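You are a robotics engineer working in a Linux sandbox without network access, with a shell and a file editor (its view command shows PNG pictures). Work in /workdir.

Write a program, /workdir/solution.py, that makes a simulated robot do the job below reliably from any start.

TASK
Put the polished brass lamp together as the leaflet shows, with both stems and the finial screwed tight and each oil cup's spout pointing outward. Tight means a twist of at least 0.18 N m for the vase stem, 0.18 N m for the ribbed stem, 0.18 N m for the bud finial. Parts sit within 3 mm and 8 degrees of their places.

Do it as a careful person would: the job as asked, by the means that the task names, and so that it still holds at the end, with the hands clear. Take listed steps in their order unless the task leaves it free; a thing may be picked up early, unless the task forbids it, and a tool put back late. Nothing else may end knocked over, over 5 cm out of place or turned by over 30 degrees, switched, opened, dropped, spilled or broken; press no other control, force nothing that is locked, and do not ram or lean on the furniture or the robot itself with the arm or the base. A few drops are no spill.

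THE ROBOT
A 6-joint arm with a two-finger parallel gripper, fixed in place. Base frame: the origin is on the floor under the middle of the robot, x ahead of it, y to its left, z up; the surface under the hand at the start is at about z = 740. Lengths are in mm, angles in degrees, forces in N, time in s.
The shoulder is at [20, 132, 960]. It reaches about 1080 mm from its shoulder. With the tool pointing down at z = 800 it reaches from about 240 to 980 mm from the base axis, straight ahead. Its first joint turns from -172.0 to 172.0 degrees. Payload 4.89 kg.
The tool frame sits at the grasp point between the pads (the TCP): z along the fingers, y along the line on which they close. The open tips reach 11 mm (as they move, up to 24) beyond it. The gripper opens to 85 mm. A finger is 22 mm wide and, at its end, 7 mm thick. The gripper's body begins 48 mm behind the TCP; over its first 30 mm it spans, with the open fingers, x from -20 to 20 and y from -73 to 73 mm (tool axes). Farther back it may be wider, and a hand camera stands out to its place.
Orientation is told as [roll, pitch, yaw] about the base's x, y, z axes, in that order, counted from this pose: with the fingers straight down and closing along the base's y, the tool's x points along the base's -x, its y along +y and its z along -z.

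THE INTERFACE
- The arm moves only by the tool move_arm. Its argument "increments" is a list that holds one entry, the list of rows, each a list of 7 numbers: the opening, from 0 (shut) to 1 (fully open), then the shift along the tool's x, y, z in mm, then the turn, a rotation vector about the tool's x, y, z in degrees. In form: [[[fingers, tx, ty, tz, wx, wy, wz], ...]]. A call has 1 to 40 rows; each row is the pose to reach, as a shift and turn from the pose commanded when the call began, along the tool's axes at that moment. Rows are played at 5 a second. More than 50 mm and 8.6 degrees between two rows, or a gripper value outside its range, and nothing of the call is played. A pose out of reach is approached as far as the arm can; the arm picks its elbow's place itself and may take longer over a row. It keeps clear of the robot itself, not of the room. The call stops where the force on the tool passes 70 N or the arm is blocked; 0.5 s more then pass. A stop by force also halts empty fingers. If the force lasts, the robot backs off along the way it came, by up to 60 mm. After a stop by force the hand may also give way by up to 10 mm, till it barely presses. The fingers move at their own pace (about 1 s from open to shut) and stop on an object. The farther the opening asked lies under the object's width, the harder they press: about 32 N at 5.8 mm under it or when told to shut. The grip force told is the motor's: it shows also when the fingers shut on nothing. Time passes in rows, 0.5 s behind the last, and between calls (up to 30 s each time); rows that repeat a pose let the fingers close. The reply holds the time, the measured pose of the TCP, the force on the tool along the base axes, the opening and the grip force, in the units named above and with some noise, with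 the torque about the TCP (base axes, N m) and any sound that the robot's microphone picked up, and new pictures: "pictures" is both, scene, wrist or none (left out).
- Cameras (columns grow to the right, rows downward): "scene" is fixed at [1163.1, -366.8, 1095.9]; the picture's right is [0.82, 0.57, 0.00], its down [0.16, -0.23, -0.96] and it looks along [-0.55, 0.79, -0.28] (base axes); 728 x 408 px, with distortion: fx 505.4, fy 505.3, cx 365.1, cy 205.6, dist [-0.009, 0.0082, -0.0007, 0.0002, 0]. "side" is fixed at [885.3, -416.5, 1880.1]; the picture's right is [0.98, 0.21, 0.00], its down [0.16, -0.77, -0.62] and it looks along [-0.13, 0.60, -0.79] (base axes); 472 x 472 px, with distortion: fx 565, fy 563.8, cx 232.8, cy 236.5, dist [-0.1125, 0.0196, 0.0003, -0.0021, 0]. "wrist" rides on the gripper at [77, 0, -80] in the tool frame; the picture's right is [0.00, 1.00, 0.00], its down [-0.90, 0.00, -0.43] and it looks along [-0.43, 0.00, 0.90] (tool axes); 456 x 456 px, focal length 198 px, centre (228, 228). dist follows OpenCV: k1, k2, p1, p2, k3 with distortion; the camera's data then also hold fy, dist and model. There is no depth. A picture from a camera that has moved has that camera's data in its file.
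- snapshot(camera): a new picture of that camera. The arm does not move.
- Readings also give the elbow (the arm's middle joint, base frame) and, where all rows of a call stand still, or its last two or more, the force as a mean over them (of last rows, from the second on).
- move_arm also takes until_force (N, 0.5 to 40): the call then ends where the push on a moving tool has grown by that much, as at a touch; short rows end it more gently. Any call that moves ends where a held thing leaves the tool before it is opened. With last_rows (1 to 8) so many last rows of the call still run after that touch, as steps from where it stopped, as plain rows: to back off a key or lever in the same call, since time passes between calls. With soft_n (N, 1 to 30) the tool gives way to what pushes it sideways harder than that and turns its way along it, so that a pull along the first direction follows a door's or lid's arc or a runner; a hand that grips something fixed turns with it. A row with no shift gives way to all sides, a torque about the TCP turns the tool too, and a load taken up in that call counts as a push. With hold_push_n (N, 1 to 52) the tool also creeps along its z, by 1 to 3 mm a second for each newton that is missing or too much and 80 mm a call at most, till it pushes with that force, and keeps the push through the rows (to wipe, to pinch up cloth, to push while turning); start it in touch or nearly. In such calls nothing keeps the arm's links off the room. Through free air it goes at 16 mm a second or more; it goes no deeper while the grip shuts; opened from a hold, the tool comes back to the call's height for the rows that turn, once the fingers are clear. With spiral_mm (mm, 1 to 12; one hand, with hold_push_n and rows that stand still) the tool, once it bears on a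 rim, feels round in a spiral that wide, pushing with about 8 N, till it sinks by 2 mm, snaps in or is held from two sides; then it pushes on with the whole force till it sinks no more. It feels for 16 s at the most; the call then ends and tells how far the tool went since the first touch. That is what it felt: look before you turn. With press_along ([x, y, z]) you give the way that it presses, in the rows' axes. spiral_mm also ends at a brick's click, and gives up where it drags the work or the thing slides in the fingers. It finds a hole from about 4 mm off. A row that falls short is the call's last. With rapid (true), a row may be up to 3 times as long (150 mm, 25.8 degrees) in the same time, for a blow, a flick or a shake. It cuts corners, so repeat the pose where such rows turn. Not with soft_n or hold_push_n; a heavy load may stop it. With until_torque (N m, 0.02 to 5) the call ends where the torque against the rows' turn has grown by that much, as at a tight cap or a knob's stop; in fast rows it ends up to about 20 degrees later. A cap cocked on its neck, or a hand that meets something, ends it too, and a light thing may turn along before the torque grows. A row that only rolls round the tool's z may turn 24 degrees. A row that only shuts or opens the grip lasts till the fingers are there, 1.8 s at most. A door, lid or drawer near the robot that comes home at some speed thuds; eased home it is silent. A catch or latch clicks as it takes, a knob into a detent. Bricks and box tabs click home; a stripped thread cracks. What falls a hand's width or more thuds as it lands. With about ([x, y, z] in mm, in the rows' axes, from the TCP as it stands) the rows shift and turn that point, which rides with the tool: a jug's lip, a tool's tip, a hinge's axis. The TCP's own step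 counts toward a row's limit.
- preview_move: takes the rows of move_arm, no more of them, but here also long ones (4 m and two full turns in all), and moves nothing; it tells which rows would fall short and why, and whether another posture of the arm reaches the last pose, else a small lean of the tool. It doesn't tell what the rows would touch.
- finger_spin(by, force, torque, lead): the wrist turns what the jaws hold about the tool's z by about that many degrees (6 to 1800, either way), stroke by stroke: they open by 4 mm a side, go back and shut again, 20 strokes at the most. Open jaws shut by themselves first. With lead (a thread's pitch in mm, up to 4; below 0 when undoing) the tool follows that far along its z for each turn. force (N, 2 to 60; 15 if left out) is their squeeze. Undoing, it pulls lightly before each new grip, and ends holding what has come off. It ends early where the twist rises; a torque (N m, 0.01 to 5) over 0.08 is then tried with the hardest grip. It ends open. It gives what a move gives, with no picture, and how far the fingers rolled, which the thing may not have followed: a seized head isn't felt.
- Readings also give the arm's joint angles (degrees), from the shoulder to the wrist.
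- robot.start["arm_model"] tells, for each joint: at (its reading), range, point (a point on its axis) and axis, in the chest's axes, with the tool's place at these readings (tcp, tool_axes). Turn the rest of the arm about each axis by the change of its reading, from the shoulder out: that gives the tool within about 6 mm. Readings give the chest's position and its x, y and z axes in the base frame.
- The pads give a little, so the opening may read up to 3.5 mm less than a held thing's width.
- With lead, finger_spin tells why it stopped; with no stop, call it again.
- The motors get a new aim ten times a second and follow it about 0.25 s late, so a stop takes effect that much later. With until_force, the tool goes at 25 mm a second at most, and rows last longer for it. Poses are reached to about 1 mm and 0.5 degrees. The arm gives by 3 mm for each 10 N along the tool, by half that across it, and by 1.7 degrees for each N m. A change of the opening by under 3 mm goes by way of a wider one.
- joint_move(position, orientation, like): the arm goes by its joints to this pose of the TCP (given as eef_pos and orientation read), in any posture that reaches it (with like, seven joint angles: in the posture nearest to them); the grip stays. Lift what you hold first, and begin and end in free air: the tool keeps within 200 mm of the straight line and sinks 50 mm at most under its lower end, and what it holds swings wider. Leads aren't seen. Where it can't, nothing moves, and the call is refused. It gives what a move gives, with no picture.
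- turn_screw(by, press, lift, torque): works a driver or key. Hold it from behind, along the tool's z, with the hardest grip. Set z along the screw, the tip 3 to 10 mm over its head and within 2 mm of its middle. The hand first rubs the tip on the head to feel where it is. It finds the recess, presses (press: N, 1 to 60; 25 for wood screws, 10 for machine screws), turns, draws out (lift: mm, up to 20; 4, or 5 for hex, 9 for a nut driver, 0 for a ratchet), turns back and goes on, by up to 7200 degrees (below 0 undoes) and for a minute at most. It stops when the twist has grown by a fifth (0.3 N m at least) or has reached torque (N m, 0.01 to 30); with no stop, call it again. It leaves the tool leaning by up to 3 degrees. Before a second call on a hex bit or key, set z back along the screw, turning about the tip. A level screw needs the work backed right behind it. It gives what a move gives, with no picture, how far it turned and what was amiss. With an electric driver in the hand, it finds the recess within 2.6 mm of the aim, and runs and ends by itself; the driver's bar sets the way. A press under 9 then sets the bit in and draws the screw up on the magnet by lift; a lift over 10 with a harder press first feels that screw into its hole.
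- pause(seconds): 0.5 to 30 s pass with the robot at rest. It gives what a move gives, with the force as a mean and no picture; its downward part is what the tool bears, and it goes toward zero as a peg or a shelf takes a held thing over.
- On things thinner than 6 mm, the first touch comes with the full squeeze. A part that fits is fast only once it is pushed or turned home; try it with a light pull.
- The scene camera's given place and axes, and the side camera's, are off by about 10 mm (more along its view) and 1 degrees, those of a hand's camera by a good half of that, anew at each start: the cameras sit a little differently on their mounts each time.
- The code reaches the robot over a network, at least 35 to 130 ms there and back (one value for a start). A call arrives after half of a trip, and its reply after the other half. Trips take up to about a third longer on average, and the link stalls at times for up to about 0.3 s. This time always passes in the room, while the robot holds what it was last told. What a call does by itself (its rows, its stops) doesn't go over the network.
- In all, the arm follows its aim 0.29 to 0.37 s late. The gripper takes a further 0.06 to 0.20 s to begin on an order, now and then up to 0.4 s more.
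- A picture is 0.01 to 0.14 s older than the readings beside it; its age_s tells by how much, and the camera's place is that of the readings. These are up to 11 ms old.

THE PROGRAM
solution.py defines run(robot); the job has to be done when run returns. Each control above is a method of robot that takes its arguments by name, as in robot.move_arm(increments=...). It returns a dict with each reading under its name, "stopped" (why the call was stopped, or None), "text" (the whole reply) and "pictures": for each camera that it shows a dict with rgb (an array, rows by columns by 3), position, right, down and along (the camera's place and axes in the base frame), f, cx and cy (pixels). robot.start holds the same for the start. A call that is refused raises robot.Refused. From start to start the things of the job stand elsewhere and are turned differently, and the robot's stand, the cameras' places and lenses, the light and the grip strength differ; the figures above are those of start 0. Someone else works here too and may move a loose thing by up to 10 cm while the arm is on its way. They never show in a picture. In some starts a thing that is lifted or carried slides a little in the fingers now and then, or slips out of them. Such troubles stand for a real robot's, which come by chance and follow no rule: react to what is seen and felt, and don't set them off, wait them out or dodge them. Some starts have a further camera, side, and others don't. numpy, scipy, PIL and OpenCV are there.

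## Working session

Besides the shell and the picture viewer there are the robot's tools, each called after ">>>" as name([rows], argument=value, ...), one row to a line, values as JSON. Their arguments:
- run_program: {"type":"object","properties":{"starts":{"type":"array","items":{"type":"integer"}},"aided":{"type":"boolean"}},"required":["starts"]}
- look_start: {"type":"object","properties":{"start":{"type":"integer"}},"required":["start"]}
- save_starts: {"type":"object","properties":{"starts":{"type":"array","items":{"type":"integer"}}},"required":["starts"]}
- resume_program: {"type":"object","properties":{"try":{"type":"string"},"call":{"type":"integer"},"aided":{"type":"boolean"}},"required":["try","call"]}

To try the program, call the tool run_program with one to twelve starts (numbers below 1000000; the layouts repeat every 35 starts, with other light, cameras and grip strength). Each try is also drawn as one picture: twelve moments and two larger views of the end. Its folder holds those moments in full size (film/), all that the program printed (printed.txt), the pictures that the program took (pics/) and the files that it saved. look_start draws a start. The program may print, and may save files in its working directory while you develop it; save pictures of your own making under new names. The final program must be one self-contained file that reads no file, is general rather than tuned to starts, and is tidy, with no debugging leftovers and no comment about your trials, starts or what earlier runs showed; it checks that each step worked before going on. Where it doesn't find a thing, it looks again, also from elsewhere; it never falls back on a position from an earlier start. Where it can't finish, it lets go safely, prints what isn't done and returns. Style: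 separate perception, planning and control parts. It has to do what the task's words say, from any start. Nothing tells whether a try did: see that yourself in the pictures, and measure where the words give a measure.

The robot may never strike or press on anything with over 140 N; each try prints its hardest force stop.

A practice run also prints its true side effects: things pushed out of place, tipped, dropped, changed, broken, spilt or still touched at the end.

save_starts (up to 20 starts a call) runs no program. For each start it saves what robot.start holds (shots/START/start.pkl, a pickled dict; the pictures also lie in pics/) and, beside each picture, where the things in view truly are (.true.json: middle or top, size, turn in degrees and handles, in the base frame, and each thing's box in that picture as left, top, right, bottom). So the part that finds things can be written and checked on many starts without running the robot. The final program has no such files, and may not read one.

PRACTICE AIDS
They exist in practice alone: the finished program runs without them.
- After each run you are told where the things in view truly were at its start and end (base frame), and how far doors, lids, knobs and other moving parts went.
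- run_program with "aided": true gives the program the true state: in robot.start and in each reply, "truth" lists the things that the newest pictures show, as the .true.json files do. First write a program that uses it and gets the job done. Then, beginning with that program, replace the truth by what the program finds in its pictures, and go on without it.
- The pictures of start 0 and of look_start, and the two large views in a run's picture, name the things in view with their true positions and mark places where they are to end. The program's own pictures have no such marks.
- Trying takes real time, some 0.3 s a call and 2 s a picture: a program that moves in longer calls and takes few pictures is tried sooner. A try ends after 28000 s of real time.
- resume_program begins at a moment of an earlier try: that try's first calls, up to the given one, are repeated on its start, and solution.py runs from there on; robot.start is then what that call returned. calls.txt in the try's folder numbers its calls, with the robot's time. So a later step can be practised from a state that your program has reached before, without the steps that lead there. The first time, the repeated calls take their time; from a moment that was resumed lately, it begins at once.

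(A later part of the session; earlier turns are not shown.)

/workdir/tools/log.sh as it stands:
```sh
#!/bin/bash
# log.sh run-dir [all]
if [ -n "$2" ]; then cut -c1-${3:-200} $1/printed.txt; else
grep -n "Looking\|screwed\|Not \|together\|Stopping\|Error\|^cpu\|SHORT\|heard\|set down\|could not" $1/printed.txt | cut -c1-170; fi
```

```bash
cd /workdir; cat src/30_control*; cat dev/debug.py; cat dev/x_trace.py
```

```text
# ======================================================================================
# Control
# ======================================================================================

FINGERS_DOWN = np.diag([-1.0, 1.0, -1.0])


class Arm:
    """The robot's controls, in poses of the base frame."""

    def __init__(self, robot):
        self.robot = robot
        self.reading = robot.start
        self.aperture = min(self.width, OPEN)
        self.holding = 0.0      # the width of what is being carried

    @property
    def pose(self):
        turn = Rotation.from_euler("xyz", self.reading["orientation"], degrees=True).as_matrix()
        return Pose(np.array(self.reading["eef_pos"], float), turn @ FINGERS_DOWN)

    @property
    def width(self):
        return self.reading["width"]

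    @property
    def stopped(self):
        return self.reading["stopped"] or ""

    def call(self, control, **arguments):
        try:
            self.reading = getattr(self.robot, control)(**arguments)
        except self.robot.Refused as refusal:
            raise Setback(f"the robot refused a call: {refusal}") from refusal
        if self.holding and (abs(self.width - self.holding) > 3.0 or "left the tool" in self.stopped):
            self.holding = 0.0
            raise Setback("the part has slipped in the fingers, or out of them")

    def play(self, rows, **options):
        rows = [[self.aperture / OPEN, *map(float, row)] for row in rows]
        self.call("move_arm", increments=[rows], **options)

    def follow(self, poses, **options):
        """Plays the poses, one to a row. Returns False if the robot stopped on the way."""
        for first in range(0, len(poses), 40):
            back = self.pose.inverse()
            steps = [back.then(pose) for pose in poses[first:first + 40]]
            self.play([np.r_[step.p, Rotation.from_matrix(step.R).as_rotvec(degrees=True)]
                       for step in steps], **options)
            if self.stopped:
                return False
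        return True

    def move(self, *waypoints, step=40.0):
        """Goes through the waypoints, and halts at each so that no corner is cut."""
        poses, start = [], self.pose
        for goal in waypoints:
            leg = between(start, goal, step, 7.0)
            poses += [leg.at(k) for k in range(len(leg.p))] + [goal] * 2
            start = goal
        arrived = self.follow(poses)
        if arrived and 8 < np.linalg.norm(self.pose.p - start.p) < 40:
            arrived = self.follow([start] * 3)
        if not arrived or np.linalg.norm(self.pose.p - start.p) > 8:
            raise Setback(self.stopped or "the arm fell short of its aim")

    def feel(self, goal, force, step):
        """Goes straight to goal. Returns True if it touched something first."""
        leg = between(self.pose, goal, step, 2.0)
        return not self.follow([leg.at(k) for k in range(len(leg.p))], until_force=force)

    def trim(self, goal, tolerance, tries=6):
        """Repeats a small correction until the hand is close to goal."""
        for _ in range(tries):
            error = self.pose.p - goal.p
            if max(np.hypot(*error[:2]), abs(error[2])) < tolerance:
                return
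            self.move(goal)

    def grip(self, aperture):
        """Sets the fingers; 0 squeezes."""
        self.aperture, self.holding = min(aperture, OPEN), 0.0
        self.play(np.zeros((3, 6)))

    def let_go(self):
        self.grip(self.width + JAW_ROOM)

    def press_down(self, depth, **options):
        """Creeps along the fingers, by about that depth, until the load bears."""
        self.play(np.zeros((int(depth / 3) + 7, 6)), hold_push_n=6.0, **options)

    def spin(self, angle, torque):
        """Turns what is between the fingers along its thread.

        Returns the angle rolled, and the twist at which it stopped (0 if it did not stop).
        """
        self.holding = 0.0
        self.call("finger_spin", by=angle, force=20, torque=torque, lead=PITCH * np.sign(angle))
        self.aperture = self.width
        figure = re.search(r"([\d.]+) N m", self.stopped)
        twist = torque if "torque asked for" in self.stopped else float(figure[1]) if figure else 0.0
        return abs(self.reading.get("fingers rolled", 0.0)), twist

    def roll(self, angle):
        count = int(abs(angle) / 3) + 2
        self.play([[0, 0, 0, 0, 0, angle * min(k / count, 1)] for k in range(1, count + 3)])

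    def picture(self):
        return self.robot.snapshot(camera="wrist")["pictures"]["wrist"]


# ---------------- dev only ----------------
import pickle as _pk, time as _time, traceback as _tb
np.set_printoptions(precision=2, suppress=True, linewidth=200)
_KINDS = {k.name: k for k in ORDER}
_VIEWS = []
_S = dict(job=None, truth=None)
def _truth_part(t):
    k = _KINDS[t['name']]; c = np.array(t['centre'], float)
    yaw = t['yaw'] + {'oil cup': -90, 'five-armed ring': -90, 'lipped bowl': 54}.get(k.name, 0)
    if k is CUP: c = c - 4.5 * heading(np.array(float(yaw)))
    if k is RING: c = c - 6.3 * heading(np.array(float(yaw)))
    c[2] = t['foot_top_z'][0]
    return c, yaw, t['tilt']
def _match(part):
    T = [t for t in (_S['truth'] or []) if t['name'] == part.kind.name]
    return min(T, key=lambda t: np.linalg.norm(np.array(t['centre']) - part.middle())) if T else None
def _err(part):
    t = _match(part)
    if not t: return ''
    if t['tilt'] > 15 or part.tipped:
        c = part.pose.apply(np.array([[4.5 * (part.kind is CUP), 0, part.kind.height / 2]]))[0]
        return f"err {c - t['centre']} tilt {part.pose.tilt:.0f} true {t['tilt']}"
    c, yaw, tilt = _truth_part(t)
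    return f"err {part.pose.p - c}" + (f" yaw {wrap(part.pose.yaw - yaw, part.kind.period):.1f}" if part.kind.period else '') + (f" tilt {tilt}" if tilt else '')
def _big(part):
    t = _match(part)
    if not t: return False
    if t['tilt'] > 15 or part.tipped: return abs(part.pose.tilt - t['tilt']) > 5
    c, yaw, tilt = _truth_part(t)
    return np.linalg.norm(c - part.pose.p) > 2.5 or abs(tilt - part.pose.tilt) > 2.5
def _held(job): return Part(job.load.kind, job.arm.pose.then(job.load.pose))
def _now(): return _S['job'].arm.reading['t']
_SKIP = ('t:', 'eef', 'orient', 'contact', 'wrist_t', 'width', 'gripper_f', 'joint', 'elbow', 'chest', 'truth')
def _extra(r): return ' | '.join(l.split(';')[0] for l in r['text'].split('\n') if not l.startswith(_SKIP + ('mean', 'joints allow')))[:300]
def _patch(cls, name, before=None, after=None):
    f = getattr(cls, name) if cls else globals()[name]
    def g(*a, **k):
        if before: before(*a, **k)
        r = f(*a, **k)
        if after: after(r, *a, **k)
        return r
    if cls: setattr(cls, name, g)
    else: globals()[name] = g
def _after_call(r, arm, control, **k):
    rd = arm.reading; job = _S['job']
    if rd.get('truth'): _S['truth'] = rd['truth']
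    ex = _extra(rd)
    if control != 'move_arm' or (rd['stopped'] and 'as much as was asked' not in rd['stopped']) or 'heard' in ex or 'reach' in ex or 'spiral_mm' in k:
        print(f"      [{rd['t']}] {control} {rd['eef_pos']} w {rd['width']} F {rd['contact_force']} {ex}")
    if job and job.load and _S.get('trace') and (arm.width < 5 or _big(_held(job))):
        print(f"      [{rd['t']}] held w {rd['width']} z {_held(job).pose.p[2]-TABLE:.1f} {_err(_held(job))}")
_call = Arm.call
def _logged_call(arm, control, **k):
    try: _call(arm, control, **k)
    finally: _after_call(None, arm, control, **k)
Arm.call = _logged_call
_move = Arm.move
def _logged_move(arm, *w, **k):
    try: _move(arm, *w, **k)
    except Setback as s:
        if 'short' in str(s): print('SHORT', arm.pose.p, [x.p for x in w], arm.reading['text'][:900])
        raise
Arm.move = _logged_move
def _picture(self):
    r = self.robot.snapshot(camera='wrist')
    if r.get('truth'): _S['truth'] = r['truth']
    if hasattr(_S['job'], 'load'): _VIEWS.append(dict(t=_now(), picture=r['pictures']['wrist'], hand=tuple(self.pose), width=self.width, truth=r.get('truth'),
                       stage=[f.name for f in _tb.extract_stack()[-9:-1] if f.name != 'g'], mount=_S['job'].mount,
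                       parts=[(p.kind.name, tuple(p.pose)) for p in _S['job'].others()],
                       load=_S['job'].load and (_S['job'].load.kind.name, tuple(_S['job'].load.pose))))
    return r['pictures']['wrist']
Arm.picture = _picture
_patch(Job, '__init__', before=lambda job, robot: _S.update(job=job))
def _show_survey(r, job):
    print(f"[{_now()}] survey done, {len(_VIEWS)} pictures, leaflet {job.table.leaflet.pose.p} {job.table.leaflet.pose.yaw:.0f}")
    for p in job.loose:
        if id(p) not in _S.setdefault('seen', {}): _S['seen'][id(p)] = p; print('    ', p.kind.name, p.pose.p, _err(p))
_patch(Job, 'survey', after=_show_survey)
_patch(None, 'fit_mount', after=lambda r, *a: print('mount', r.mount, r.support, r.pose.p))
_patch(None, 'fit_outline', after=lambda r, *a, **k: _S.update(fit=r))
def _fit(): f = _S['fit']; return f"support {f.support:.2f}/{f.count}"
_patch(Job, 'locate', after=lambda r, job, part: print(f"[{_now()}] located {part.kind.name} {part.pose.p} {_fit()} {_err(part)}"))
def _lean(R): return np.degrees(np.arcsin(R[2, 0]))
_patch(Job, 'squeeze', after=lambda r, job, part, grasp: print(f"[{_now()}]   grip w {job.arm.width}/{grasp.width:.0f} F {job.arm.reading['gripper_force']} tilt {_lean(grasp.pose.R):.0f}>{_lean(grasp.setting):.0f} gap {grasp.gap:.1f} roll {roll_of(grasp.pose):.0f} hover {_fit()} {_S['fit'].pose.p-part.pose.p}"))
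_patch(Job, 'insert', after=lambda r, job: print(f"[{_now()}]   inserted {_held(job).pose.p - r[0].p} {_err(_held(job))}"))
_patch(Job, 'set_down', after=lambda r, job: print(f"[{_now()}]   set down {job.loose[-1].pose.p} {_err(job.loose[-1])}"))
_patch(Job, 'measure_ring', after=lambda r, job: print(f"[{_now()}]   ring {job.ring.pose.p-job.lamp[0].pose.p} {_err(job.ring)}"))
_patch(Job, 'follow_lamp', after=lambda r, job, v: print(f"[{_now()}]   lamp {r} {_fit()} fit {_S['fit'].pose.p-job.lamp[0].pose.p} {wrap(_S['fit'].pose.yaw-job.lamp[0].pose.yaw):.1f} {_err(job.lamp[0])}"))
_patch(Job, 'turn_error', after=lambda r, job, p: print(f"[{_now()}]   {p.kind.name} turned {r and round(r,1)} nominal {_err(p)}"))
_run = run
def run(robot):
    t0 = _time.process_time()
    try:
        _dev_setup()
        _run(robot)
    except _Stop:
        pass
    except Exception:
        print(_tb.format_exc())
    print('cpu', round(_time.process_time() - t0), 'sim', _now(), 'setbacks', _S['job'].setbacks)
    _pk.dump(_VIEWS, open('views.pkl', 'wb'))
class _Stop(Exception): pass
def _stop(*a, **k): raise _Stop()
def _dev_setup(): pass
def _dev_setup():
    global MOST_SETBACKS
    MOST_SETBACKS = 7
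    _S['trace'] = True
```

```bash
cd /workdir; sed -n 1,290p src/40_job*
```

```text
# ======================================================================================
# The job
# ======================================================================================

FULL_TWIST = 0.5    # aimed at, as the wrist reads it while it turns
LEAST_TWIST = 0.27  # the least such reading that leaves a part tight
MOST_SLIDE = 13.0   # how far a part can slide in the fingers and still be held
SHUT = 1.5          # fingers that close farther than this hold nothing
MOST_TURN = 3.5     # by which a cup or the bowl may be left off its place
MOST_SETBACKS = 14  # in a row, without a part added to the lamp
MOST_STEPS = 250


def without(kinds, parts):
    """The kinds that are left when one is struck out for each of the parts."""
    kinds = list(kinds)
    for part in parts:
        kinds.remove(part.kind)
    return kinds


class Lookout:
    """Keeps track of where the parts are, and moves the hand among them."""

    def __init__(self, robot):
        self.arm = Arm(robot)
        self.mount = np.zeros(6)
        self.lens = self.look()
        self.table = TableMap()
        self.loose = []     # parts on the table
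        self.lamp = []      # parts in their places, from the foot up
        self.load = None    # the part in the hand, with its pose in the tool frame
        self.surveyed = False
        self.setbacks = 0

    @property
    def remaining(self):
        return without(ORDER, self.lamp)

    @property
    def missing(self):
        return without(self.remaining, self.loose)

    def others(self, part=None):
        return [other for other in self.loose + self.lamp if other is not part]

    def room(self, part=None):
        return Room(self.others(part), self.table.leaflet, 0.0 if self.surveyed else RIBBED.height)

    def travel(self, goal):
        route = Route(self.room(), self.arm.pose, goal, max(self.arm.width, self.arm.aperture), self.load)
        self.arm.move(*route.waypoints(), step=30.0 if self.load else 45.0)

    def withdraw(self):
        """Takes the hand, and its load with it, out of a tight place."""
        pose = plan_withdrawal(self.room(), self.arm.pose, self.arm.width, self.load)
        if pose is not None:
            self.arm.move(pose, step=14.0)

    def look(self):
        return View(self.arm.picture(), self.arm.pose, self.arm.width, self.mount)

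    def look_from(self, pose):
        self.travel(pose)
        if self.arm.aperture < OPEN:
            self.arm.grip(OPEN)
        return self.look()

    def look_at(self, target, radius, distance, **wishes):
        return self.look_from(plan_view(self.room(), self.arm.pose, self.lens, target, radius, distance, **wishes))

    def sweep(self):
        """Pictures from high up, along the table as far as it goes; each setback changes the places."""
        span, roll = (700, 640, 760)[self.setbacks % 3], (90, -90, 45, -45)[self.setbacks % 4]
        views, first = [], bearing(self.arm.pose.p - SHOULDER)
        for angles in (first + np.arange(0, 141, 20), first - np.arange(20, 141, 20)):
            for angle in angles[np.abs(angles) < 150]:
                ahead = self.table.cells[self.table.top()] - SHOULDER
                ahead = ahead[np.abs(wrap(bearing(ahead) - angle)) < 11]
                if views and np.sum(np.hypot(*ahead[:, :2].T) < 1100) < 200:
                    break
                views.append(self.look_from(overhead(angle, span, roll)))
                self.table.add(views[-1])
        return views

    def calibrate(self, overview):
        """Fits the hand camera's mount to pictures of the foot or the drip plate."""
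        discs = [part for view in overview for blob in find_blobs(view, self.table, [])
                 for part in [match_blob(FOOT, blob)]
                 if blob.whole and part is not None and agreement(part, [view]) > 0.7]
        if not discs:
            raise Setback("neither the foot nor the drip plate was seen")
        place = min(discs, key=lambda part: abs(flat_distance(part.pose.p, SHOULDER) - 600)).pose.p
        outward = bearing(place - SHOULDER)
        views = [self.look_at(place, FOOT.radius, distance, slant=slant, roll=roll, side=outward + 180 - roll)
                 for roll, distance, slant in ((120, 225, 20), (60, 320, 0), (0, 225, 20), (0, 215, 0),
                                               (-120, 225, 20))]
        self.mount = fit_mount(place, views).mount
        for view in [self.lens, *overview, *views]:
            view.set_mount(self.mount)
        return views

    def move_lamp(self, pose):
        """Notes that the foot has this pose now, and that all on it has gone along."""
        change = pose.then(self.lamp[0].pose.inverse())
        for part in self.lamp:
            part.pose = change.then(part.pose)

    def follow_lamp(self, view):
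        """Finds the lamp in the view, in case it has been pushed or moved."""
        lamp = joined(self.lamp)
        fit = fit_outline(lamp, [view], self.loose)
        if fit.support < 0.7:
            fits = [fit_outline(centred_on(lamp, blob), [view], self.loose, reaches=(20, 12, 6, 3, 2, 2))
                    for blob in find_blobs(view, self.table, self.loose)
                    if flat_distance(blob.place, lamp.pose.p) < 250]
            fit = max([fit, *fits], key=lambda fit: fit.support)
        if fit.support > 0.5 and (flat_distance(fit.pose.p, lamp.pose.p) > 3 * max(view.scale(lamp.pose.p), 1)
                                  or abs(wrap(fit.pose.yaw - lamp.pose.yaw)) > 4):
            self.move_lamp(fit.pose)
        return fit.support > 0.5

    def measure_lamp(self):
        lamp = joined(self.lamp)
        wishes = dict(slant=15, side=100 * self.setbacks) if self.setbacks else {}
        if not self.follow_lamp(self.look_at(lamp.pose.p + UP * 40, lamp.kind.radius + 6,
                                             180 + 0.8 * lamp.kind.height, **wishes)):
            raise Setback("the lamp was not seen in its place")

    def search(self, views, wanted, attempt):
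        """Looks closely at all brass in the views that no known part explains."""
        slant, side = ((25, None), (5, None), (35, 90), (35, 270))[attempt]
        known, guesses = self.others(), []
        hints = [blob.place for view in views for blob in find_blobs(view, self.table, known)
                 if view.scale(blob.place) < 2.8]
        while hints:
            place = min(hints, key=lambda hint: flat_distance(hint, self.arm.pose.p))
            views.append(self.look_at(place, 45, 225, slant=slant, side=side and side + bearing(place - SHOULDER)))
            guesses += guess_parts(views[-1], self.table, wanted, known, fallen=bool(self.setbacks or attempt),
                                   split=attempt > 0)
            sure = [part for part in guesses if agreement(part, views, known) > 0.72]
            hints = [hint for hint in hints if flat_distance(hint, place) > 30
                     and all(flat_distance(hint, part.middle()) > part.kind.radius + 18 for part in sure)]
        return choose_parts(guesses, views, wanted, known)

    def survey(self):
        """Finds the lamp and every part that is not yet in it."""
        views = self.sweep()
        if self.table.leaflet is None:
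            self.table.finish()
        if not self.mount.any():
            views += self.calibrate(views)
        if self.lamp:
            middle = self.lamp[0].middle()
            self.follow_lamp(min(views, key=lambda view: flat_distance(view.camera.p, middle)))
        self.loose = [part for part in self.loose
                      if self.setbacks % 5 < 4 and agreement(part, views, self.others(part)) > 0.65]
        for attempt in range(4):
            if self.missing and self.lamp and attempt == 2:
                views += [self.look_at(self.lamp[0].pose.p, 130, 330, slant=35, side=side) for side in (0, 120, 240)]
            if self.missing:
                self.loose += self.search(views, self.missing, attempt)
        self.surveyed = True

    def locate(self, part):
        """Measures a loose part's pose from close by, and makes sure of the room around it."""
        kind, others = part.kind, self.others(part)
        distance = 105 + 1.1 * kind.radius + 0.3 * kind.height
        for attempt in range(3):
            views = [self.look_at(part.middle(), max(kind.radius, 0.6 * kind.height * part.tipped) + 6, distance)]
            guesses = [part, *guess_parts(views[0], self.table, [kind], others, split=attempt > 0)]
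            found = choose_parts(guesses, views, [kind], others)
            if found and (found[0].tipped or views[0].slant(found[0].middle()) > 18 or attempt):
                side = bearing(views[0].camera.p - found[0].middle()) + 90
                views.append(self.look_at(found[0].middle(), kind.radius + 12, distance, slant=35, side=side))
                guesses += guess_parts(views[1], self.table, [kind], others, split=attempt > 0)
                found = choose_parts(guesses, views, [kind], others)
            if not found:
                continue
            fit = fit_outline(found[0], views, others)
            before, part.pose = part.middle(), fit.pose
            if self.setbacks < 3 and any(flat_distance(blob.place, part.pose.p) < 150
                                         for blob in find_blobs(views[0], self.table, self.others(), 10)):
                raise Setback(f"something has been moved near the {kind.name}")
            if flat_distance(before, part.middle()) < 25 and fit.support > 0.6:
                return
        if part in self.loose:
            self.loose.remove(part)
        raise Setback(f"the {kind.name} is not where it was")


class Handler(Lookout):
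    """Takes parts up from the table and sets them down."""

    def __init__(self, robot):
        super().__init__(robot)
        self.grasp = None

    def reach_round(self, part, grasp, check=True):
        """Brings the open fingers to both sides of the part."""
        arm, name = self.arm, part.kind.name
        arm.grip(grasp.width + JAW_ROOM)
        self.travel(grasp.pose.shifted(grasp.approach))
        if check:
            fit = fit_outline(part, [self.look()], self.others(part), reaches=(6, 3, 2))
            if fit.support < 0.4 or flat_distance(Part(part.kind, fit.pose).middle(), part.middle()) > 3.5:
                raise Setback(f"the {name} is not under the hand")
        if arm.feel(grasp.pose, 4.0, 4.0) and np.linalg.norm(arm.pose.p - grasp.pose.p) > 3:
            raise Setback(f"the hand met something on its way to the {name}")
        arm.trim(grasp.pose, 0.6)

    def squeeze(self, part, grasp):
        self.arm.grip(0.0)
        leeway = 8.0 if part.tipped else 0.0
        if not -3.5 - leeway < self.arm.width - grasp.width < 2.5 + leeway:
            raise Setback(f"the fingers did not close properly on the {part.kind.name}")

    def pick(self, part, grasp):
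        self.reach_round(part, grasp)
        self.squeeze(part, grasp)
        held = self.arm.pose.inverse().then(part.pose)
        held.p[1] = grasp.pose.inverse().then(part.pose).p[1]
        self.load, self.grasp, self.arm.holding = Part(part.kind, held), grasp, self.arm.width
        self.loose.remove(part)
        self.arm.move(self.arm.pose.raised(12), step=6.0)

    def release(self):
        self.load = None
        self.arm.let_go()

    def set_down(self):
        """Puts the load on a free spot of the table that is well within reach."""
        kind = self.load.kind
        pose = plan_parking(self.table, self.load, self.grasp, self.arm.pose, self.loose, self.lamp)
        self.travel(pose.raised(HOVER + 6))
        self.arm.feel(pose.raised(-2 if tip_height(pose, self.grasp.width) > 3 else 0),
                      2.0 + 0.03 * kind.radius, 1.5)
        part = Part(kind, self.arm.pose.then(self.load.pose))
        self.loose.append(Part.resting(kind, part.middle(),
                                       part.pose.R if part.tipped else rotation(UP * part.pose.yaw)))
        self.release()
        self.withdraw()

    def bring_in(self, part):
        """Moves a part toward where it stands upright and can be taken from straight above."""
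        self.locate(part)
        if plan_any_grasp(self.room(part), part) is None:
            part = self.in_the_way(part)
            self.locate(part)
        grasp = plan_any_grasp(self.room(part), part)
        if grasp is None:
            raise Setback(f"the {part.kind.name} cannot be reached")
        self.pick(part, grasp)
        self.set_down()

    def in_the_way(self, part):
        """The nearest of the neighbours that keep the hand from this part."""
        near = [other for other in self.loose
                if other is not part and flat_distance(other.middle(), part.middle()) < 220]
        near = sorted((other for other in near if plan_any_grasp(self.room(other), other)),
                      key=lambda other: flat_distance(other.middle(), part.middle()) - other.kind.radius)
        for count, other in enumerate(near, 1):
            rest = [thing for thing in self.others(part) if thing not in near[:count]]
            if plan_any_grasp(Room(rest, self.table.leaflet), part):
                return other
        raise Setback(f"the {part.kind.name} cannot be reached")

    def draw_in_foot(self):
        """Slides the foot nearer by its rod, so that the top of the lamp will be in reach."""
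        foot = self.lamp[0]
        self.locate(foot)
        shift = lamp_site(foot) - foot.pose.p
        grasp = plain_grasp(foot, bearing(shift) + 90)
        self.reach_round(foot, grasp)
        self.squeeze(foot, grasp)
        self.arm.move(Pose(self.arm.pose.p + shift, grasp.pose.R), step=3.0)
        foot.pose = foot.pose.shifted(shift)
        self.arm.grip(30.0)
        self.withdraw()
        self.locate(foot)


class Job(Handler):
    """Builds the lamp."""

    def __init__(self, robot):
        super().__init__(robot)
        self.pending = []   # the steps that are still owed to the part last put on
        self.turned = 0.0   # how far that part has been screwed
```

```bash
cd /workdir; sed -n 290,560p src/40_job*
```

```text
    @property
    def ring(self):
        return next((part for part in self.lamp if part.kind is RING), None)

    def places(self, kind):
        """The poses in the lamp that a part of this kind may take."""
        site, ring = self.lamp[0].pose.p, self.ring and self.ring.pose
        if kind is CUP:
            pegs = [Pose.upright(ring.p + heading(yaw) * PEG_CIRCLE, yaw, CUP.seat)
                    for yaw in ring.yaw + np.arange(0.0, 360.0, 72.0)]
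            pegs = [peg for peg in pegs if all(flat_distance(peg.p, part.pose.p) > 20 for part in self.lamp)]
            return sorted(pegs, key=lambda peg: -flat_distance(peg.p, SHOULDER))
        first = {RING: bearing(arm_axes(site, -UP)[2]) + 180, BOWL: ring and ring.yaw + 4}.get(kind, 0.0)
        return [Pose.upright(site, first + yaw, kind.seat) for yaw in np.arange(0.0, 360.0, kind.period or 10.0)]

    def insert(self):
        """Lowers the load onto its rod or peg until it bears. Returns its place, and its slide.

        A part that has slid in the fingers bears early, so the depth alone may not tell whether
        it is on the rod. The hand then feels round, until it sinks or is held from two sides.
        """
        arm, kind = self.arm, self.load.kind
        place, pose = plan_seating(self.room(), self.load, arm.pose, self.places(kind))
        above = kind.entry - kind.seat
        depth = above - kind.thread
        self.travel(pose.raised(above + HOVER))
        if not arm.feel(pose.raised(above + 3), 3.0, 3.0):
            arm.trim(pose.raised(above + 3), 0.5)
        arm.press_down(depth + 3)
        if arm.pose.p[2] > pose.p[2] + above - 2.0:
            arm.press_down(depth, spiral_mm=4.0)
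            if not arm.stopped:
                raise Setback(f"the hole of the {kind.name} was not found")
        proud = arm.pose.p[2] - (pose.p[2] + above - depth)
        if proud > 2.0:
            arm.press_down(proud)
            proud = arm.pose.p[2] - (pose.p[2] + above - depth)
        if not -2.5 < proud < MOST_SLIDE:
            raise Setback(f"the {kind.name} did not come to its seat")
        return place, proud

    def run_down(self, kind):
        """Screws the part between the fingers to the end of its thread. Returns the twist there."""
        arm, full = self.arm, 360.0 * kind.thread / PITCH
        for _ in range(6):
            rolled, twist = arm.spin(1800, FULL_TWIST)
            self.turned += rolled
            if twist and self.turned > 0.75 * full:
                return twist
            if twist:
                arm.spin(-self.turned - 90, FULL_TWIST)
                self.turned = 0.0
            if twist or self.turned > full + 900:
                arm.grip(0.0)
                arm.press_down(kind.thread)
        raise Setback(f"the {kind.name} did not come to the end of its thread")

    def tighten(self, part):
        """Screws the part down. Where the pads slip before the full twist, it gets more strokes."""
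        arm, kind = self.arm, part.kind
        standing = Part(kind, part.pose.raised(max(kind.thread - PITCH * self.turned / 360.0, 0)))
        grasp = plain_grasp(standing, arm.pose.yaw)
        if np.linalg.norm(arm.pose.p - grasp.pose.p) > 6:
            self.reach_round(standing, plan_upright_grasp(self.room(part), standing, arm.pose) or grasp, False)
        twist = self.run_down(kind)
        for _ in range(2):
            if twist < 0.8 * FULL_TWIST:
                twist = max(twist, arm.spin(200, FULL_TWIST)[1])
        self.move_lamp(Pose.upright(arm.pose.p, self.lamp[0].pose.yaw))
        arm.grip(kind.width + JAW_ROOM)
        self.withdraw()
        if twist < LEAST_TWIST:
            raise Setback(f"the {kind.name} did not come tight")
        print(f"The {kind.name} is screwed down to {twist:.2f} N m.")

    def measure_ring(self):
        ring = self.ring
        view = self.look_at(ring.pose.p, RING.radius + 10, 215 + 15 * self.setbacks)
        fits = [fit_outline(Part(RING, Pose.upright(ring.pose.p, ring.pose.yaw + turn, RING.seat)), [view],
                            self.others(ring), reaches=(14, 8, 5, 3, 2, 2)) for turn in (0, -18, 18, 36)]
        fit = max(fits, key=lambda fit: fit.support * fit.count)
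        if fit.support < 0.5:
            raise Setback("the ring was not seen in its place")
        ring.pose = fit.pose

    def turn_error(self, part):
        """How far a cup or the bowl is turned from its place on the lamp; None if it isn't seen there."""
        kind, axis = part.kind, self.ring.pose.p
        outward = bearing(part.pose.p - (axis if kind is CUP else SHOULDER))
        looks = {CUP: ((0, None), (25, outward), (25, outward + 90), (25, outward - 90)),
                 BOWL: ((40, outward + 90), (40, outward - 90), (30, outward + 180))}
        for slant, side in looks[kind]:
            view = self.look_at(part.middle(), kind.radius + 6, 150, slant=slant, side=side)
            fit = max((fit_outline(Part(kind, Pose(part.pose.p, rotation(UP * turn) @ part.pose.R)), [view],
                                   self.others(part), reaches=(12, 8, 5, 3, 2, 2))
                       for turn in np.array([0, -1, 1]) * (30 if kind is CUP else 14)),
                      key=lambda fit: fit.support * fit.count)
            if fit.support > 0.7 and fit.count > 30 and flat_distance(fit.pose.p, part.pose.p) < 4.0:
                return wrap(fit.pose.yaw - (bearing(fit.pose.p - axis) if kind is CUP else part.pose.yaw),
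                            kind.period)
        return None

    def aim(self, part):
        """Turns a cup until its spout points outward, or the bowl until its lips are over the arms."""
        for _ in range(4):
            error = self.turn_error(part)
            if error is None:
                self.lamp.remove(part)
                self.pending.pop(0)
                raise Setback(f"the {part.kind.name} was not seen in its place")
            if abs(error) < MOST_TURN:
                return
            standing = Part(part.kind, Pose(part.pose.p, rotation(UP * error) @ part.pose.R))
            grasp = plan_upright_grasp(self.room(part), standing, self.arm.pose)
            grasp = grasp or plain_grasp(standing, standing.pose.yaw)
            self.reach_round(standing, grasp, False)
            self.squeeze(standing, grasp)
            self.arm.roll(error)
            self.arm.let_go()
            self.withdraw()
        raise Setback(f"the {part.kind.name} could not be turned the right way")

    def note_seated(self, part):
        """Counts the part to the lamp, and lists the work and the checks that it still needs."""
        self.lamp.append(part)
        self.turned = 0.0
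        steps = [partial(self.tighten, part)] if part.kind.thread else []
        steps.append(partial(self.aim, part) if part.kind in (CUP, BOWL) else self.measure_lamp)
        if part.kind in (RING, RIBBED):
            steps.append(self.measure_ring)
        if part.kind is FINIAL:
            steps += [partial(self.aim, cup) for cup in self.lamp if cup.kind is CUP]
        self.pending[:0] = steps

    def add_to_lamp(self, part):
        self.locate(part)
        grasp = plan_upright_grasp(self.room(part), part, self.arm.pose)
        if grasp is None:
            return
        self.pick(part, grasp)
        place, slide = self.insert()
        self.note_seated(Part(part.kind, place))
        if not part.kind.thread:
            self.release()
            self.withdraw()
        elif slide > 1.5:
            self.release()
            self.arm.feel(self.arm.pose.raised(-slide), 3.0, 1.0)
        self.load = None

    def feel_for(self, kind):
        """Tries by touch whether a part that slipped has fallen onto its rod or peg."""
        for place in self.places(kind)[:5 if kind is CUP else 1]:
            part = Part(kind, place.raised(kind.thread))
            grasp = plan_upright_grasp(self.room(), part, self.arm.pose)
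            if grasp is None:
                continue
            self.reach_round(part, grasp, False)
            self.arm.grip(0.0)
            found = abs(self.arm.width - kind.width) < 3.5
            self.arm.grip(kind.width + JAW_ROOM)
            self.withdraw()
            if found:
                return self.note_seated(Part(kind, place))
        raise Setback(f"the {kind.name} was not found")

    def next_step(self):
        if not self.surveyed:
            return self.survey()
        if self.lamp and self.missing and self.missing == self.remaining[:1]:
            return self.feel_for(self.missing[0])
        if self.missing:
            raise Setback("not found: " + ", ".join(kind.name for kind in self.missing))
        if self.pending:
            self.pending[0]()
            self.pending.pop(0)
            self.setbacks *= bool(self.pending)
            return None
        if not self.lamp:
            foot = next(part for part in self.loose if part.kind is FOOT)
            self.locate(foot)
            self.loose.remove(foot)
            return self.lamp.append(foot)
        site = lamp_site(self.lamp[0])
        awkward = [part for part in self.loose
                   if not is_handy(part, [other for other in self.loose if other is not part], site,
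                                   self.table.leaflet, self.arm.pose)]
        if awkward:
            return self.bring_in(max(awkward, key=lambda part: getattr(
                plan_any_grasp(self.room(part), part), "gap", -1)))
        if len(self.lamp) == 1 and flat_distance(site, self.lamp[0].pose.p) > 1:
            return self.draw_in_foot()
        return self.add_to_lamp(min((part for part in self.loose if part.kind is self.remaining[0]),
                                    key=lambda part: abs(wrap(part.pose.yaw - bearing(SHOULDER - part.pose.p)))))

    def recover(self):
        """Frees the hand after a setback; the table is then looked over again."""
        arm = self.arm
        if arm.aperture == 0.0:
            arm.grip(0.0)
            if arm.width < SHUT:
                self.load = None
            elif self.load is None:
                arm.let_go()
            else:
                arm.holding = arm.width
                self.withdraw()
                self.set_down()
        self.withdraw()
        self.surveyed = False
        self.withdraw()

    def assemble(self):
        step = self.next_step
        for _ in range(MOST_STEPS):
            if not (self.remaining or self.pending) or self.setbacks >= MOST_SETBACKS:
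                break
            try:
                step()
                step = self.next_step
            except Setback as setback:
                print(f"Looking again: {setback}")
                self.setbacks += 1
                step = self.recover

    def leave(self):
        """Lets go of what is still held, where it cannot fall, and takes the hand clear."""
        arm = self.arm
        arm.holding = 0.0
        if self.load and arm.width >= SHUT:
            arm.feel(arm.pose.raised(2 - tip_height(arm.pose, arm.width)), 4.0, 4.0)
        self.release()
        self.withdraw()
        if self.lamp:
            side = bearing(self.lamp[0].pose.p - SHOULDER)
            self.travel(overhead(side - np.copysign(35, side), 560, 0))


def run(robot):
    job = Job(robot)
    try:
        job.assemble()
    except (ValueError, IndexError) as error:
        print(f"Stopping: {error}")
    try:
        job.leave()
    except Setback as setback:
        print(f"The hand could not be taken clear: {setback}")
    if job.remaining:
        print("Not put on: " + ", ".join(kind.name for kind in job.remaining))
    if job.pending:
        print(f"Not tightened or not checked: {job.lamp[-1].kind.name}")
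    if not (job.remaining or job.pending):
        print("The lamp is together.")
```

```bash
cd /workdir; for d in runs/022_start*; do echo "== $d"; tools/log.sh $d; done
```

```text
== runs/022_start10
20:[130.1]   set down [749.65 474.89 740.  ] err [ 0.53 -0.14  0.  ] yaw -0.3
23:[162.9]   set down [900.85 125.89 740.  ] err [-0.68 -0.63  0.  ] yaw 0.4
26:[198.0]   set down [648.77 399.89 740.  ] err [-1.23 -1.11  0.  ]
40:The vase stem is screwed down to 0.45 N m.
52:The ribbed stem is screwed down to 0.50 N m.
60:Looking again: the oil cup is not under the hand
99:The bud finial is screwed down to 0.34 N m.
106:The lamp is together.
107:cpu 67 sim 1276.7 setbacks 0
== runs/022_start11
20:[137.7]   set down [874.9  225.26 740.  ] err [0.19 0.82 0.  ] yaw 0.0
23:[173.3]   set down [575.76 474.64 740.  ] err [0.75 0.3  0.  ] yaw 0.1
37:The vase stem is screwed down to 0.50 N m.
49:The ribbed stem is screwed down to 0.50 N m.
92:The bud finial is screwed down to 0.39 N m.
99:The lamp is together.
100:cpu 64 sim 1444.8 setbacks 0
== runs/022_start12
20:[134.8]   set down [725.63 175.36 740.  ] err [-0.37  0.36  0.  ] yaw -0.6
23:[167.9]   set down [598.23 326.67 740.  ] err [-0.41  0.31  0.  ] yaw 2.2
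38:The vase stem is screwed down to 0.50 N m.
53:The ribbed stem is screwed down to 0.50 N m.
93:The bud finial is screwed down to 0.42 N m.
100:The lamp is together.
101:cpu 61 sim 1235.3 setbacks 0
== runs/022_start13
20:[114.7]   set down [900.67 124.58 740.  ] err [-0.36  0.46  0.  ] yaw 0.6
23:[154.5]   set down [375.26 774.95 740.  ] err [ 0.26 -0.05  0.  ]
26:[190.1]   set down [724.32 200.91 740.  ] err [-0.68  0.91  0.  ]
35:Looking again: the part has slipped in the fingers, or out of them
38:Looking again: stopped in row 1: the held thing left the tool; the commanded pose is now the measured one
53:The vase stem is screwed down to 0.50 N m.
65:The ribbed stem is screwed down to 0.50 N m.
72:Looking again: the part has slipped in the fingers, or out of them
112:The bud finial is screwed down to 0.50 N m.
119:The lamp is together.
120:cpu 63 sim 1299.6 setbacks 0
== runs/022_start14
32:The vase stem is screwed down to 0.50 N m.
44:The ribbed stem is screwed down to 0.50 N m.
86:The bud finial is screwed down to 0.50 N m.
93:The lamp is together.
94:cpu 60 sim 1147.3 setbacks 0
== runs/022_start15
19:Looking again: the lipped bowl is not under the hand
25:[192.2]   set down [898.33  76.55 740.  ] err [-0.67 -0.45  0.  ] yaw 0.3
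39:The vase stem is screwed down to 0.46 N m.
51:The ribbed stem is screwed down to 0.50 N m.
91:The bud finial is screwed down to 0.43 N m.
98:The lamp is together.
99:cpu 61 sim 1247.1 setbacks 0
== runs/022_start16
22:Looking again: the part has slipped in the fingers, or out of them
40:The vase stem is screwed down to 0.50 N m.
52:The ribbed stem is screwed down to 0.50 N m.
69:Looking again: the part has slipped in the fingers, or out of them
76:[833.9]   set down [374.53 299.25 740.  ] err [-1.15 -0.44  0.  ] yaw -134.0
93:Looking again: the part has slipped in the fingers, or out of them
105:Looking again: the part has slipped in the fingers, or out of them
124:The bud finial is screwed down to 0.40 N m.
131:The lamp is together.
132:cpu 71 sim 1452.8 setbacks 0
== runs/022_start17
20:[111.1]   set down [850.21 300.41 740.  ] err [ 0.21 -0.59  0.  ]
23:[145.6]   set down [248.99 826.04 740.  ] err [-0.01  0.04  0.  ]
26:[184.2]   set down [673.84 524.67 740.  ] err [-0.16 -0.33  0.  ] yaw -3.1
42:The vase stem is screwed down to 0.50 N m.
55:The ribbed stem is screwed down to 0.50 N m.
59:Looking again: the oil cup is not under the hand
67:[680.7]   set down [599.7  425.32 740.  ] err [ 0.23 -0.22  0.  ] yaw 0.0
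80:Looking again: the part has slipped in the fingers, or out of them
87:[858.0]   set down [550.28 574.75 740.  ] err [-0.55 -0.76  0.  ] yaw -0.9
118:The bud finial is screwed down to 0.43 N m.
125:The lamp is together.
126:cpu 68 sim 1318.0 setbacks 0
== runs/022_start18
20:[122.9]   set down [525.47 -99.51 740.  ] err [-0.22 -0.68  0.  ] yaw 0.1
23:[152.3]   set down [ 623.65 -350.8   740.  ] err [ 0.1  -0.33  0.  ] yaw -1.0
40:The vase stem is screwed down to 0.50 N m.
52:The ribbed stem is screwed down to 0.50 N m.
91:The bud finial is screwed down to 0.50 N m.
98:The lamp is together.
99:cpu 60 sim 1146.0 setbacks 0
== runs/022_start3
26:Looking again: the part has slipped in the fingers, or out of them
41:The vase stem is screwed down to 0.50 N m.
54:The ribbed stem is screwed down to 0.50 N m.
83:[858.7]   set down [825.55 349.79 740.  ] err [ 0.55 -0.21  0.  ] yaw 1.1
100:The bud finial is screwed down to 0.50 N m.
107:The lamp is together.
108:cpu 69 sim 1184.6 setbacks 0
== runs/022_start6
20:[124.2]   set down [850.71 248.93 740.  ] err [-0.54  0.04  0.  ] yaw 0.6
23:[165.3]   set down [375.23 675.72 740.  ] err [-0.88 -0.25  0.  ] yaw 0.1
26:[197.8]   set down [498.  348.6 740. ] err [-0.31  0.18  0.  ] yaw -1.2
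29:[228.2]   set down [651.1  225.43 740.  ] err [-0.9   0.43  0.  ] yaw -0.1
42:Looking again: the part has slipped in the fingers, or out of them
56:The vase stem is screwed down to 0.50 N m.
68:The ribbed stem is screwed down to 0.50 N m.
106:The bud finial is screwed down to 0.50 N m.
113:The lamp is together.
114:cpu 69 sim 1304.3 setbacks 0
== runs/022_start8
20:[134.8]   set down [350.15 774.71 740.  ] err [ 0.15 -0.29  0.  ]
23:[165.0]   set down [825.42 349.95 740.  ] err [-0.4   0.77  0.  ] yaw 0.8
37:The vase stem is screwed down to 0.46 N m.
49:The ribbed stem is screwed down to 0.48 N m.
69:Looking again: the oil cup is not under the hand
94:The bud finial is screwed down to 0.38 N m.
101:The lamp is together.
102:cpu 67 sim 1235.8 setbacks 0
```

```bash
cd /workdir; grep -n "finger_spin" runs/022_start11/printed.txt | cut -c1-330; ls runs/022_start11; tail -30 runs/022_start11/printed.txt | cut -c1-250
```

```text
35:      [358.9] finger_spin [469.4, 281.9, 844.3] w 54.4 F [0.5, -0.3, -0.5] fingers rolled: 1050.0 | strokes: 7
36:      [419.3] finger_spin [468.9, 282.0, 843.5] w 54.4 F [-0.7, 0.4, 0.0] fingers rolled: 405.0 | strokes: 6 | stopped: the twist at the wrist rose to the torque asked for
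47:      [579.5] finger_spin [468.2, 281.6, 928.4] w 41.9 F [0.0, 0.5, 0.1] fingers rolled: 1050.0 | strokes: 7
48:      [642.6] finger_spin [470.1, 282.4, 928.4] w 42.4 F [0.1, -0.6, -0.1] fingers rolled: 566.0 | strokes: 6 | stopped: the twist at the wrist rose to the torque asked for
84:      [1046.1] finger_spin [468.3, 281.7, 995.0] w 43.9 F [0.5, -0.6, 0.2] fingers rolled: 1050.0 | strokes: 7
85:      [1110.1] finger_spin [468.0, 281.5, 991.3] w 43.5 F [-0.3, 0.1, 0.1] fingers rolled: 900.0 | strokes: 6
86:      [1177.4] finger_spin [468.2, 281.6, 988.8] w 43.5 F [-1.0, 0.8, -0.6] fingers rolled: 720.0 | strokes: 6
87:      [1246.2] finger_spin [468.4, 281.6, 986.0] w 42.8 F [-0.2, 0.1, 0.7] fingers rolled: 900.0 | strokes: 6
88:      [1327.5] finger_spin [469.4, 281.5, 984.0] w 43.0 F [0.5, -0.2, -0.3] fingers rolled: 622.0 | strokes: 8
89:      [1373.4] finger_spin [468.1, 281.9, 982.7] w 42.7 F [-0.3, -0.1, -1.0] fingers rolled: 306.0 | strokes: 5 | stopped: it turns too hard, or the strokes slip, at about 0.39 N m
90:      [1395.4] finger_spin [468.5, 282.7, 982.8] w 42.7 F [-0.6, -0.5, -0.7] fingers rolled: 200.0 | strokes: 3
91:      [1415.3] finger_spin [468.5, 282.2, 982.7] w 43.4 F [-0.4, 0.0, -0.1] fingers rolled: 200.0 | strokes: 3
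calls.txt
film
film.png
pics
printed.txt
solution.py
views.pkl
[871.6]   oil cup turned -0.5 nominal err [ 0.98 -0.24  0.  ] yaw -0.0
[874.8] located lipped bowl [831.6   66.72 740.  ] support 1.00/302 err [1.6  0.72 0.  ] yaw -0.2
[884.8]   grip w 22.1/22 F 29.0 tilt 0>0 gap 37.1 roll -5 hover support 1.00/252 [-0.2  -0.07  0.  ]
[905.2]   inserted [-0.02  0.19 -0.4 ] err [ 1.08  0.59 -0.4 ] yaw -0.1
[915.5]   lipped bowl turned 0.0 nominal err [1.1 0.4 0. ] yaw -0.0
[919.3] located small bead [725.95  34.87 740.  ] support 1.00/345 err [ 0.95 -0.13  0.  ]
[929.1]   grip w 31.2/31 F 29.2 tilt 0>0 gap 30.4 roll 1 hover support 0.92/218 [0.74 0.2  0.  ]
[942.5]   inserted [ 0.42  0.25 -0.3 ] err [ 1.52  0.65 -0.3 ]
[950.1]   lamp True support 0.84/567 fit [ 0.19 -0.27  0.  ] 0.5 err [1.1 0.4 0. ]
[953.3] located bud finial [671.49 452.51 740.  ] support 1.00/206 err [ 1.49 -0.49  0.  ]
[962.5]   grip w 28.7/28 F 29.5 tilt 0>0 gap 33.4 roll -4 hover support 0.94/177 [-1.09 -0.19  0.  ]
      [979.4] move_arm [470.3, 282.2, 998.2] w 28.7 F [0.5, 1.3, 0.0] the tool went since the first touch: [-0.2, -0.1, -0.1] | stopped in row 7: it sank and bears again, or is held from two sides
[979.4]   inserted [ 0.11 -0.07  7.6 ] err [1.21 0.33 0.6 ]
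      [1046.1] finger_spin [468.3, 281.7, 995.0] w 43.9 F [0.5, -0.6, 0.2] fingers rolled: 1050.0 | strokes: 7
      [1110.1] finger_spin [468.0, 281.5, 991.3] w 43.5 F [-0.3, 0.1, 0.1] fingers rolled: 900.0 | strokes: 6
      [1177.4] finger_spin [468.2, 281.6, 988.8] w 43.5 F [-1.0, 0.8, -0.6] fingers rolled: 720.0 | strokes: 6
      [1246.2] finger_spin [468.4, 281.6, 986.0] w 42.8 F [-0.2, 0.1, 0.7] fingers rolled: 900.0 | strokes: 6
      [1327.5] finger_spin [469.4, 281.5, 984.0] w 43.0 F [0.5, -0.2, -0.3] fingers rolled: 622.0 | strokes: 8
      [1373.4] finger_spin [468.1, 281.9, 982.7] w 42.7 F [-0.3, -0.1, -1.0] fingers rolled: 306.0 | strokes: 5 | stopped: it turns too hard, or the strokes slip, at about 0.39 N m
      [1395.4] finger_spin [468.5, 282.7, 982.8] w 42.7 F [-0.6, -0.5, -0.7] fingers rolled: 200.0 | strokes: 3
      [1415.3] finger_spin [468.5, 282.2, 982.7] w 43.4 F [-0.4, 0.0, -0.1] fingers rolled: 200.0 | strokes: 3
The bud finial is screwed down to 0.39 N m.
[1422.5]   lamp True support 0.85/482 fit [0. 0. 0.] 0.0 err [1.23 0.47 0.  ]
[1429.9]   oil cup turned 0.3 nominal err [ 1.35 -0.33 -0.  ] yaw 0.1
[1431.6]   oil cup turned 0.6 nominal err [ 0.56 -0.97 -0.  ] yaw 0.1
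[1437.0]   oil cup turned -0.6 nominal err [ 1.02 -0.56 -0.  ] yaw 0.1
[1439.1]   oil cup turned 0.9 nominal err [ 1.08  0.05 -0.  ] yaw -0.9
[1440.8]   oil cup turned -0.7 nominal err [ 0.94  0.21 -0.  ] yaw 1.1
The lamp is together.
cpu 64 sim 1444.8 setbacks 0
```

```bash
cd /workdir; ls dev tools; cat dev/x_twist.py; grep -n "def twist" -A22 tmp/src_ctx3/30_control.py; for d in runs/01[5-9]* runs/02[0-2]*; do echo "$d $(grep -h -o 'grip w [0-9.]*/28 F [0-9.]*' $d/printed.txt | tail -1) $(grep -h 'finial is screwed' $d/printed.txt)"; done
```

```text
dev:
base.py
cal1.py
debug.py
ex1.py
ex2.py
ex3.py
ex4.py
ex5.py
fit2.py
lib.py
shapefit.py
t_kin.py
unw.py
vis.py
x_drop.py
x_probe.py
x_survey.py
x_tip.py
x_trace.py
x_twist.py

tools:
log.sh
mont.py
def _yaw(job, kind):
    T = {t['name']: t['yaw'] for t in job.arm.reading['truth']}
    return T.get(kind.name), T.get('lamp foot'), T.get('five-armed ring'), T.get('lipped bowl')
_spin = Arm.spin
def _probing_spin(arm, angle, torque):
    r = _spin(arm, angle, torque); job = _S['job']; kind = job.lamp[-1].kind
    if r[1]:
        arm.robot.snapshot(camera='wrist'); arm.robot.snapshot(camera='scene')
        arm.grip(0.0); print('TW after spin', _yaw(job, kind), round(arm.twist(), 3), arm.reading['gripper_force'], arm.width)
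        line = []
        for k in range(12):
            arm.roll(-3.0); first = arm.reading['wrist_torque'][2]; line.append((round(arm.twist(), 2), first, _yaw(job, kind)[0]))
        print('TW back', line); line = []
        for k in range(18):
            arm.roll(3.0); first = arm.reading['wrist_torque'][2]; line.append((round(arm.twist(), 2), first, _yaw(job, kind)[0]))
            if line[-1][0] > .3: break
        print('TW forth', line, _yaw(job, kind))
        arm.let_go()
        for k in range(2):
            r2 = _spin(arm, 200, torque); print('TW again', r2, _yaw(job, kind))
    return r
Arm.spin = _probing_spin
runs/015_start1  
runs/015_start2  
runs/015_start4  
runs/016_start4  
runs/017_start4  
runs/018_start3  
runs/019_start3 grip w 27.9/28 F 36.2 
runs/020_start2 grip w 28.7/28 F 21.0 
runs/021_start0 grip w 28.8/28 F 31.6 The bud finial is screwed down to 0.50 N m.
runs/021_start1 grip w 28.9/28 F 20.9 The bud finial is screwed down to 0.33 N m.
runs/021_start4 grip w 28.5/28 F 39.0 The bud finial is screwed down to 0.50 N m.
runs/021_start5 grip w 28.7/28 F 21.0 The bud finial is screwed down to 0.34 N m.
runs/021_start7 grip w 28.4/28 F 40.6 The bud finial is screwed down to 0.50 N m.
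runs/021_start9 grip w 28.7/28 F 23.1 The bud finial is screwed down to 0.42 N m.
runs/022_start10 grip w 28.3/28 F 23.4 The bud finial is screwed down to 0.34 N m.
runs/022_start11 grip w 28.7/28 F 29.5 The bud finial is screwed down to 0.39 N m.
runs/022_start12 grip w 28.8/28 F 24.9 The bud finial is screwed down to 0.42 N m.
runs/022_start13 grip w 28.6/28 F 42.7 The bud finial is screwed down to 0.50 N m.
runs/022_start14 grip w 28.9/28 F 37.3 The bud finial is screwed down to 0.50 N m.
runs/022_start15 grip w 28.8/28 F 28.9 The bud finial is screwed down to 0.43 N m.
runs/022_start16 grip w 28.9/28 F 28.9 The bud finial is screwed down to 0.40 N m.
runs/022_start17 grip w 28.8/28 F 30.9 The bud finial is screwed down to 0.43 N m.
runs/022_start18 grip w 28.2/28 F 34.9 The bud finial is screwed down to 0.50 N m.
runs/022_start3 grip w 28.9/28 F 37.5 The bud finial is screwed down to 0.50 N m.
runs/022_start6 grip w 28.6/28 F 41.5 The bud finial is screwed down to 0.50 N m.
runs/022_start8 grip w 28.8/28 F 24.1 The bud finial is screwed down to 0.38 N m.
```

```bash
cd /workdir; for d in runs/02[12]*; do echo "== $d"; grep -h "finger_spin" $d/printed.txt | sed -e 's/ w [0-9.]* F \[[^]]*\]//' -e 's/the twist at the wrist rose to the torque asked for/FULL/' -e 's/it turns too hard, or the strokes slip, at about/SLIP/' -e 's/fingers rolled://' -e 's/finger_spin \[[-0-9.]*, [-0-9.]*,//' | awk '$2+0>960' | cut -c7-120 | tr '\n' ';' | sed -e 's/\[[0-9.]*\]  //g' -e 's/| strokes: /\//g' -e 's/| stopped: //g'; echo; done
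```

```text
== runs/021_start0
995.1]  1050.0 /7;990.6]  900.0 /6;989.4]  273.0 /5 FULL;
== runs/021_start1
996.0]  1040.0 /7;993.7]  900.0 /6;993.7]  368.0 /5 SLIP 0.33 N m;993.3]  200.0 /3;993.2]  159.0 /4 SLIP 0.32 N m;
== runs/021_start4
996.5]  1030.0 /7;994.6]  900.0 /6;994.7]  274.0 /4 FULL;
== runs/021_start5
993.6]  1050.0 /7;989.8]  900.0 /6;987.9]  549.0 /6 SLIP 0.31 N m;987.4]  200.0 /3;986.9]  129.0 /4 SLIP 0.34 N m;
== runs/021_start7
995.4]  1050.0 /7;993.3]  900.0 /6;993.2]  259.0 /5 FULL;
== runs/021_start9
995.5]  1050.0 /7;993.8]  900.0 /6;994.0]  320.0 /4 SLIP 0.42 N m;
== runs/022_start10
994.3]  1050.0 /7;991.2]  900.0 /6;990.0]  268.0 /4 SLIP 0.34 N m;989.5]  200.0 /2;989.4]  200.0 /2;
== runs/022_start11
995.0]  1050.0 /7;991.3]  900.0 /6;988.8]  720.0 /6;986.0]  900.0 /6;984.0]  622.0 /8;982.7]  306.0 /5 SLIP 0.39 N m;982.8]  200.0 /3;982.7]  200.0 /3;
== runs/022_start12
995.7]  1050.0 /7;992.2]  900.0 /6;990.6]  628.0 /6 SLIP 0.42 N m;
== runs/022_start13
996.0]  1050.0 /7;994.6]  900.0 /6;994.4]  232.0 /5 FULL;
== runs/022_start14
994.7]  1050.0 /7;991.2]  900.0 /6;990.8]  282.0 /5 FULL;
== runs/022_start15
994.6]  1050.0 /7;992.1]  900.0 /6;990.9]  232.0 /4 SLIP 0.43 N m;
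== runs/022_start16
995.2]  1050.0 /7;990.4]  900.0 /6;988.8]  368.0 /5 SLIP 0.35 N m;987.6]  200.0 /3;986.3]  129.0 /4 SLIP 0.40 N m;
== runs/022_start17
995.0]  1050.0 /7;991.1]  900.0 /6;990.0]  233.0 /4 SLIP 0.43 N m;
== runs/022_start18
995.7]  1020.0 /7;993.4]  900.0 /6;993.1]  295.0 /4 FULL;
== runs/022_start3
995.7]  1050.0 /7;993.4]  900.0 /6;993.3]  245.0 /4 FULL;
== runs/022_start6
995.5]  1050.0 /7;993.5]  900.0 /6;993.2]  231.0 /5 FULL;
== runs/022_start8
995.1]  1040.0 /7;991.6]  900.0 /6;990.6]  320.0 /4 SLIP 0.38 N m;990.2]  200.0 /3;989.7]  160.0 /4 SLIP 0.32 N m;
```

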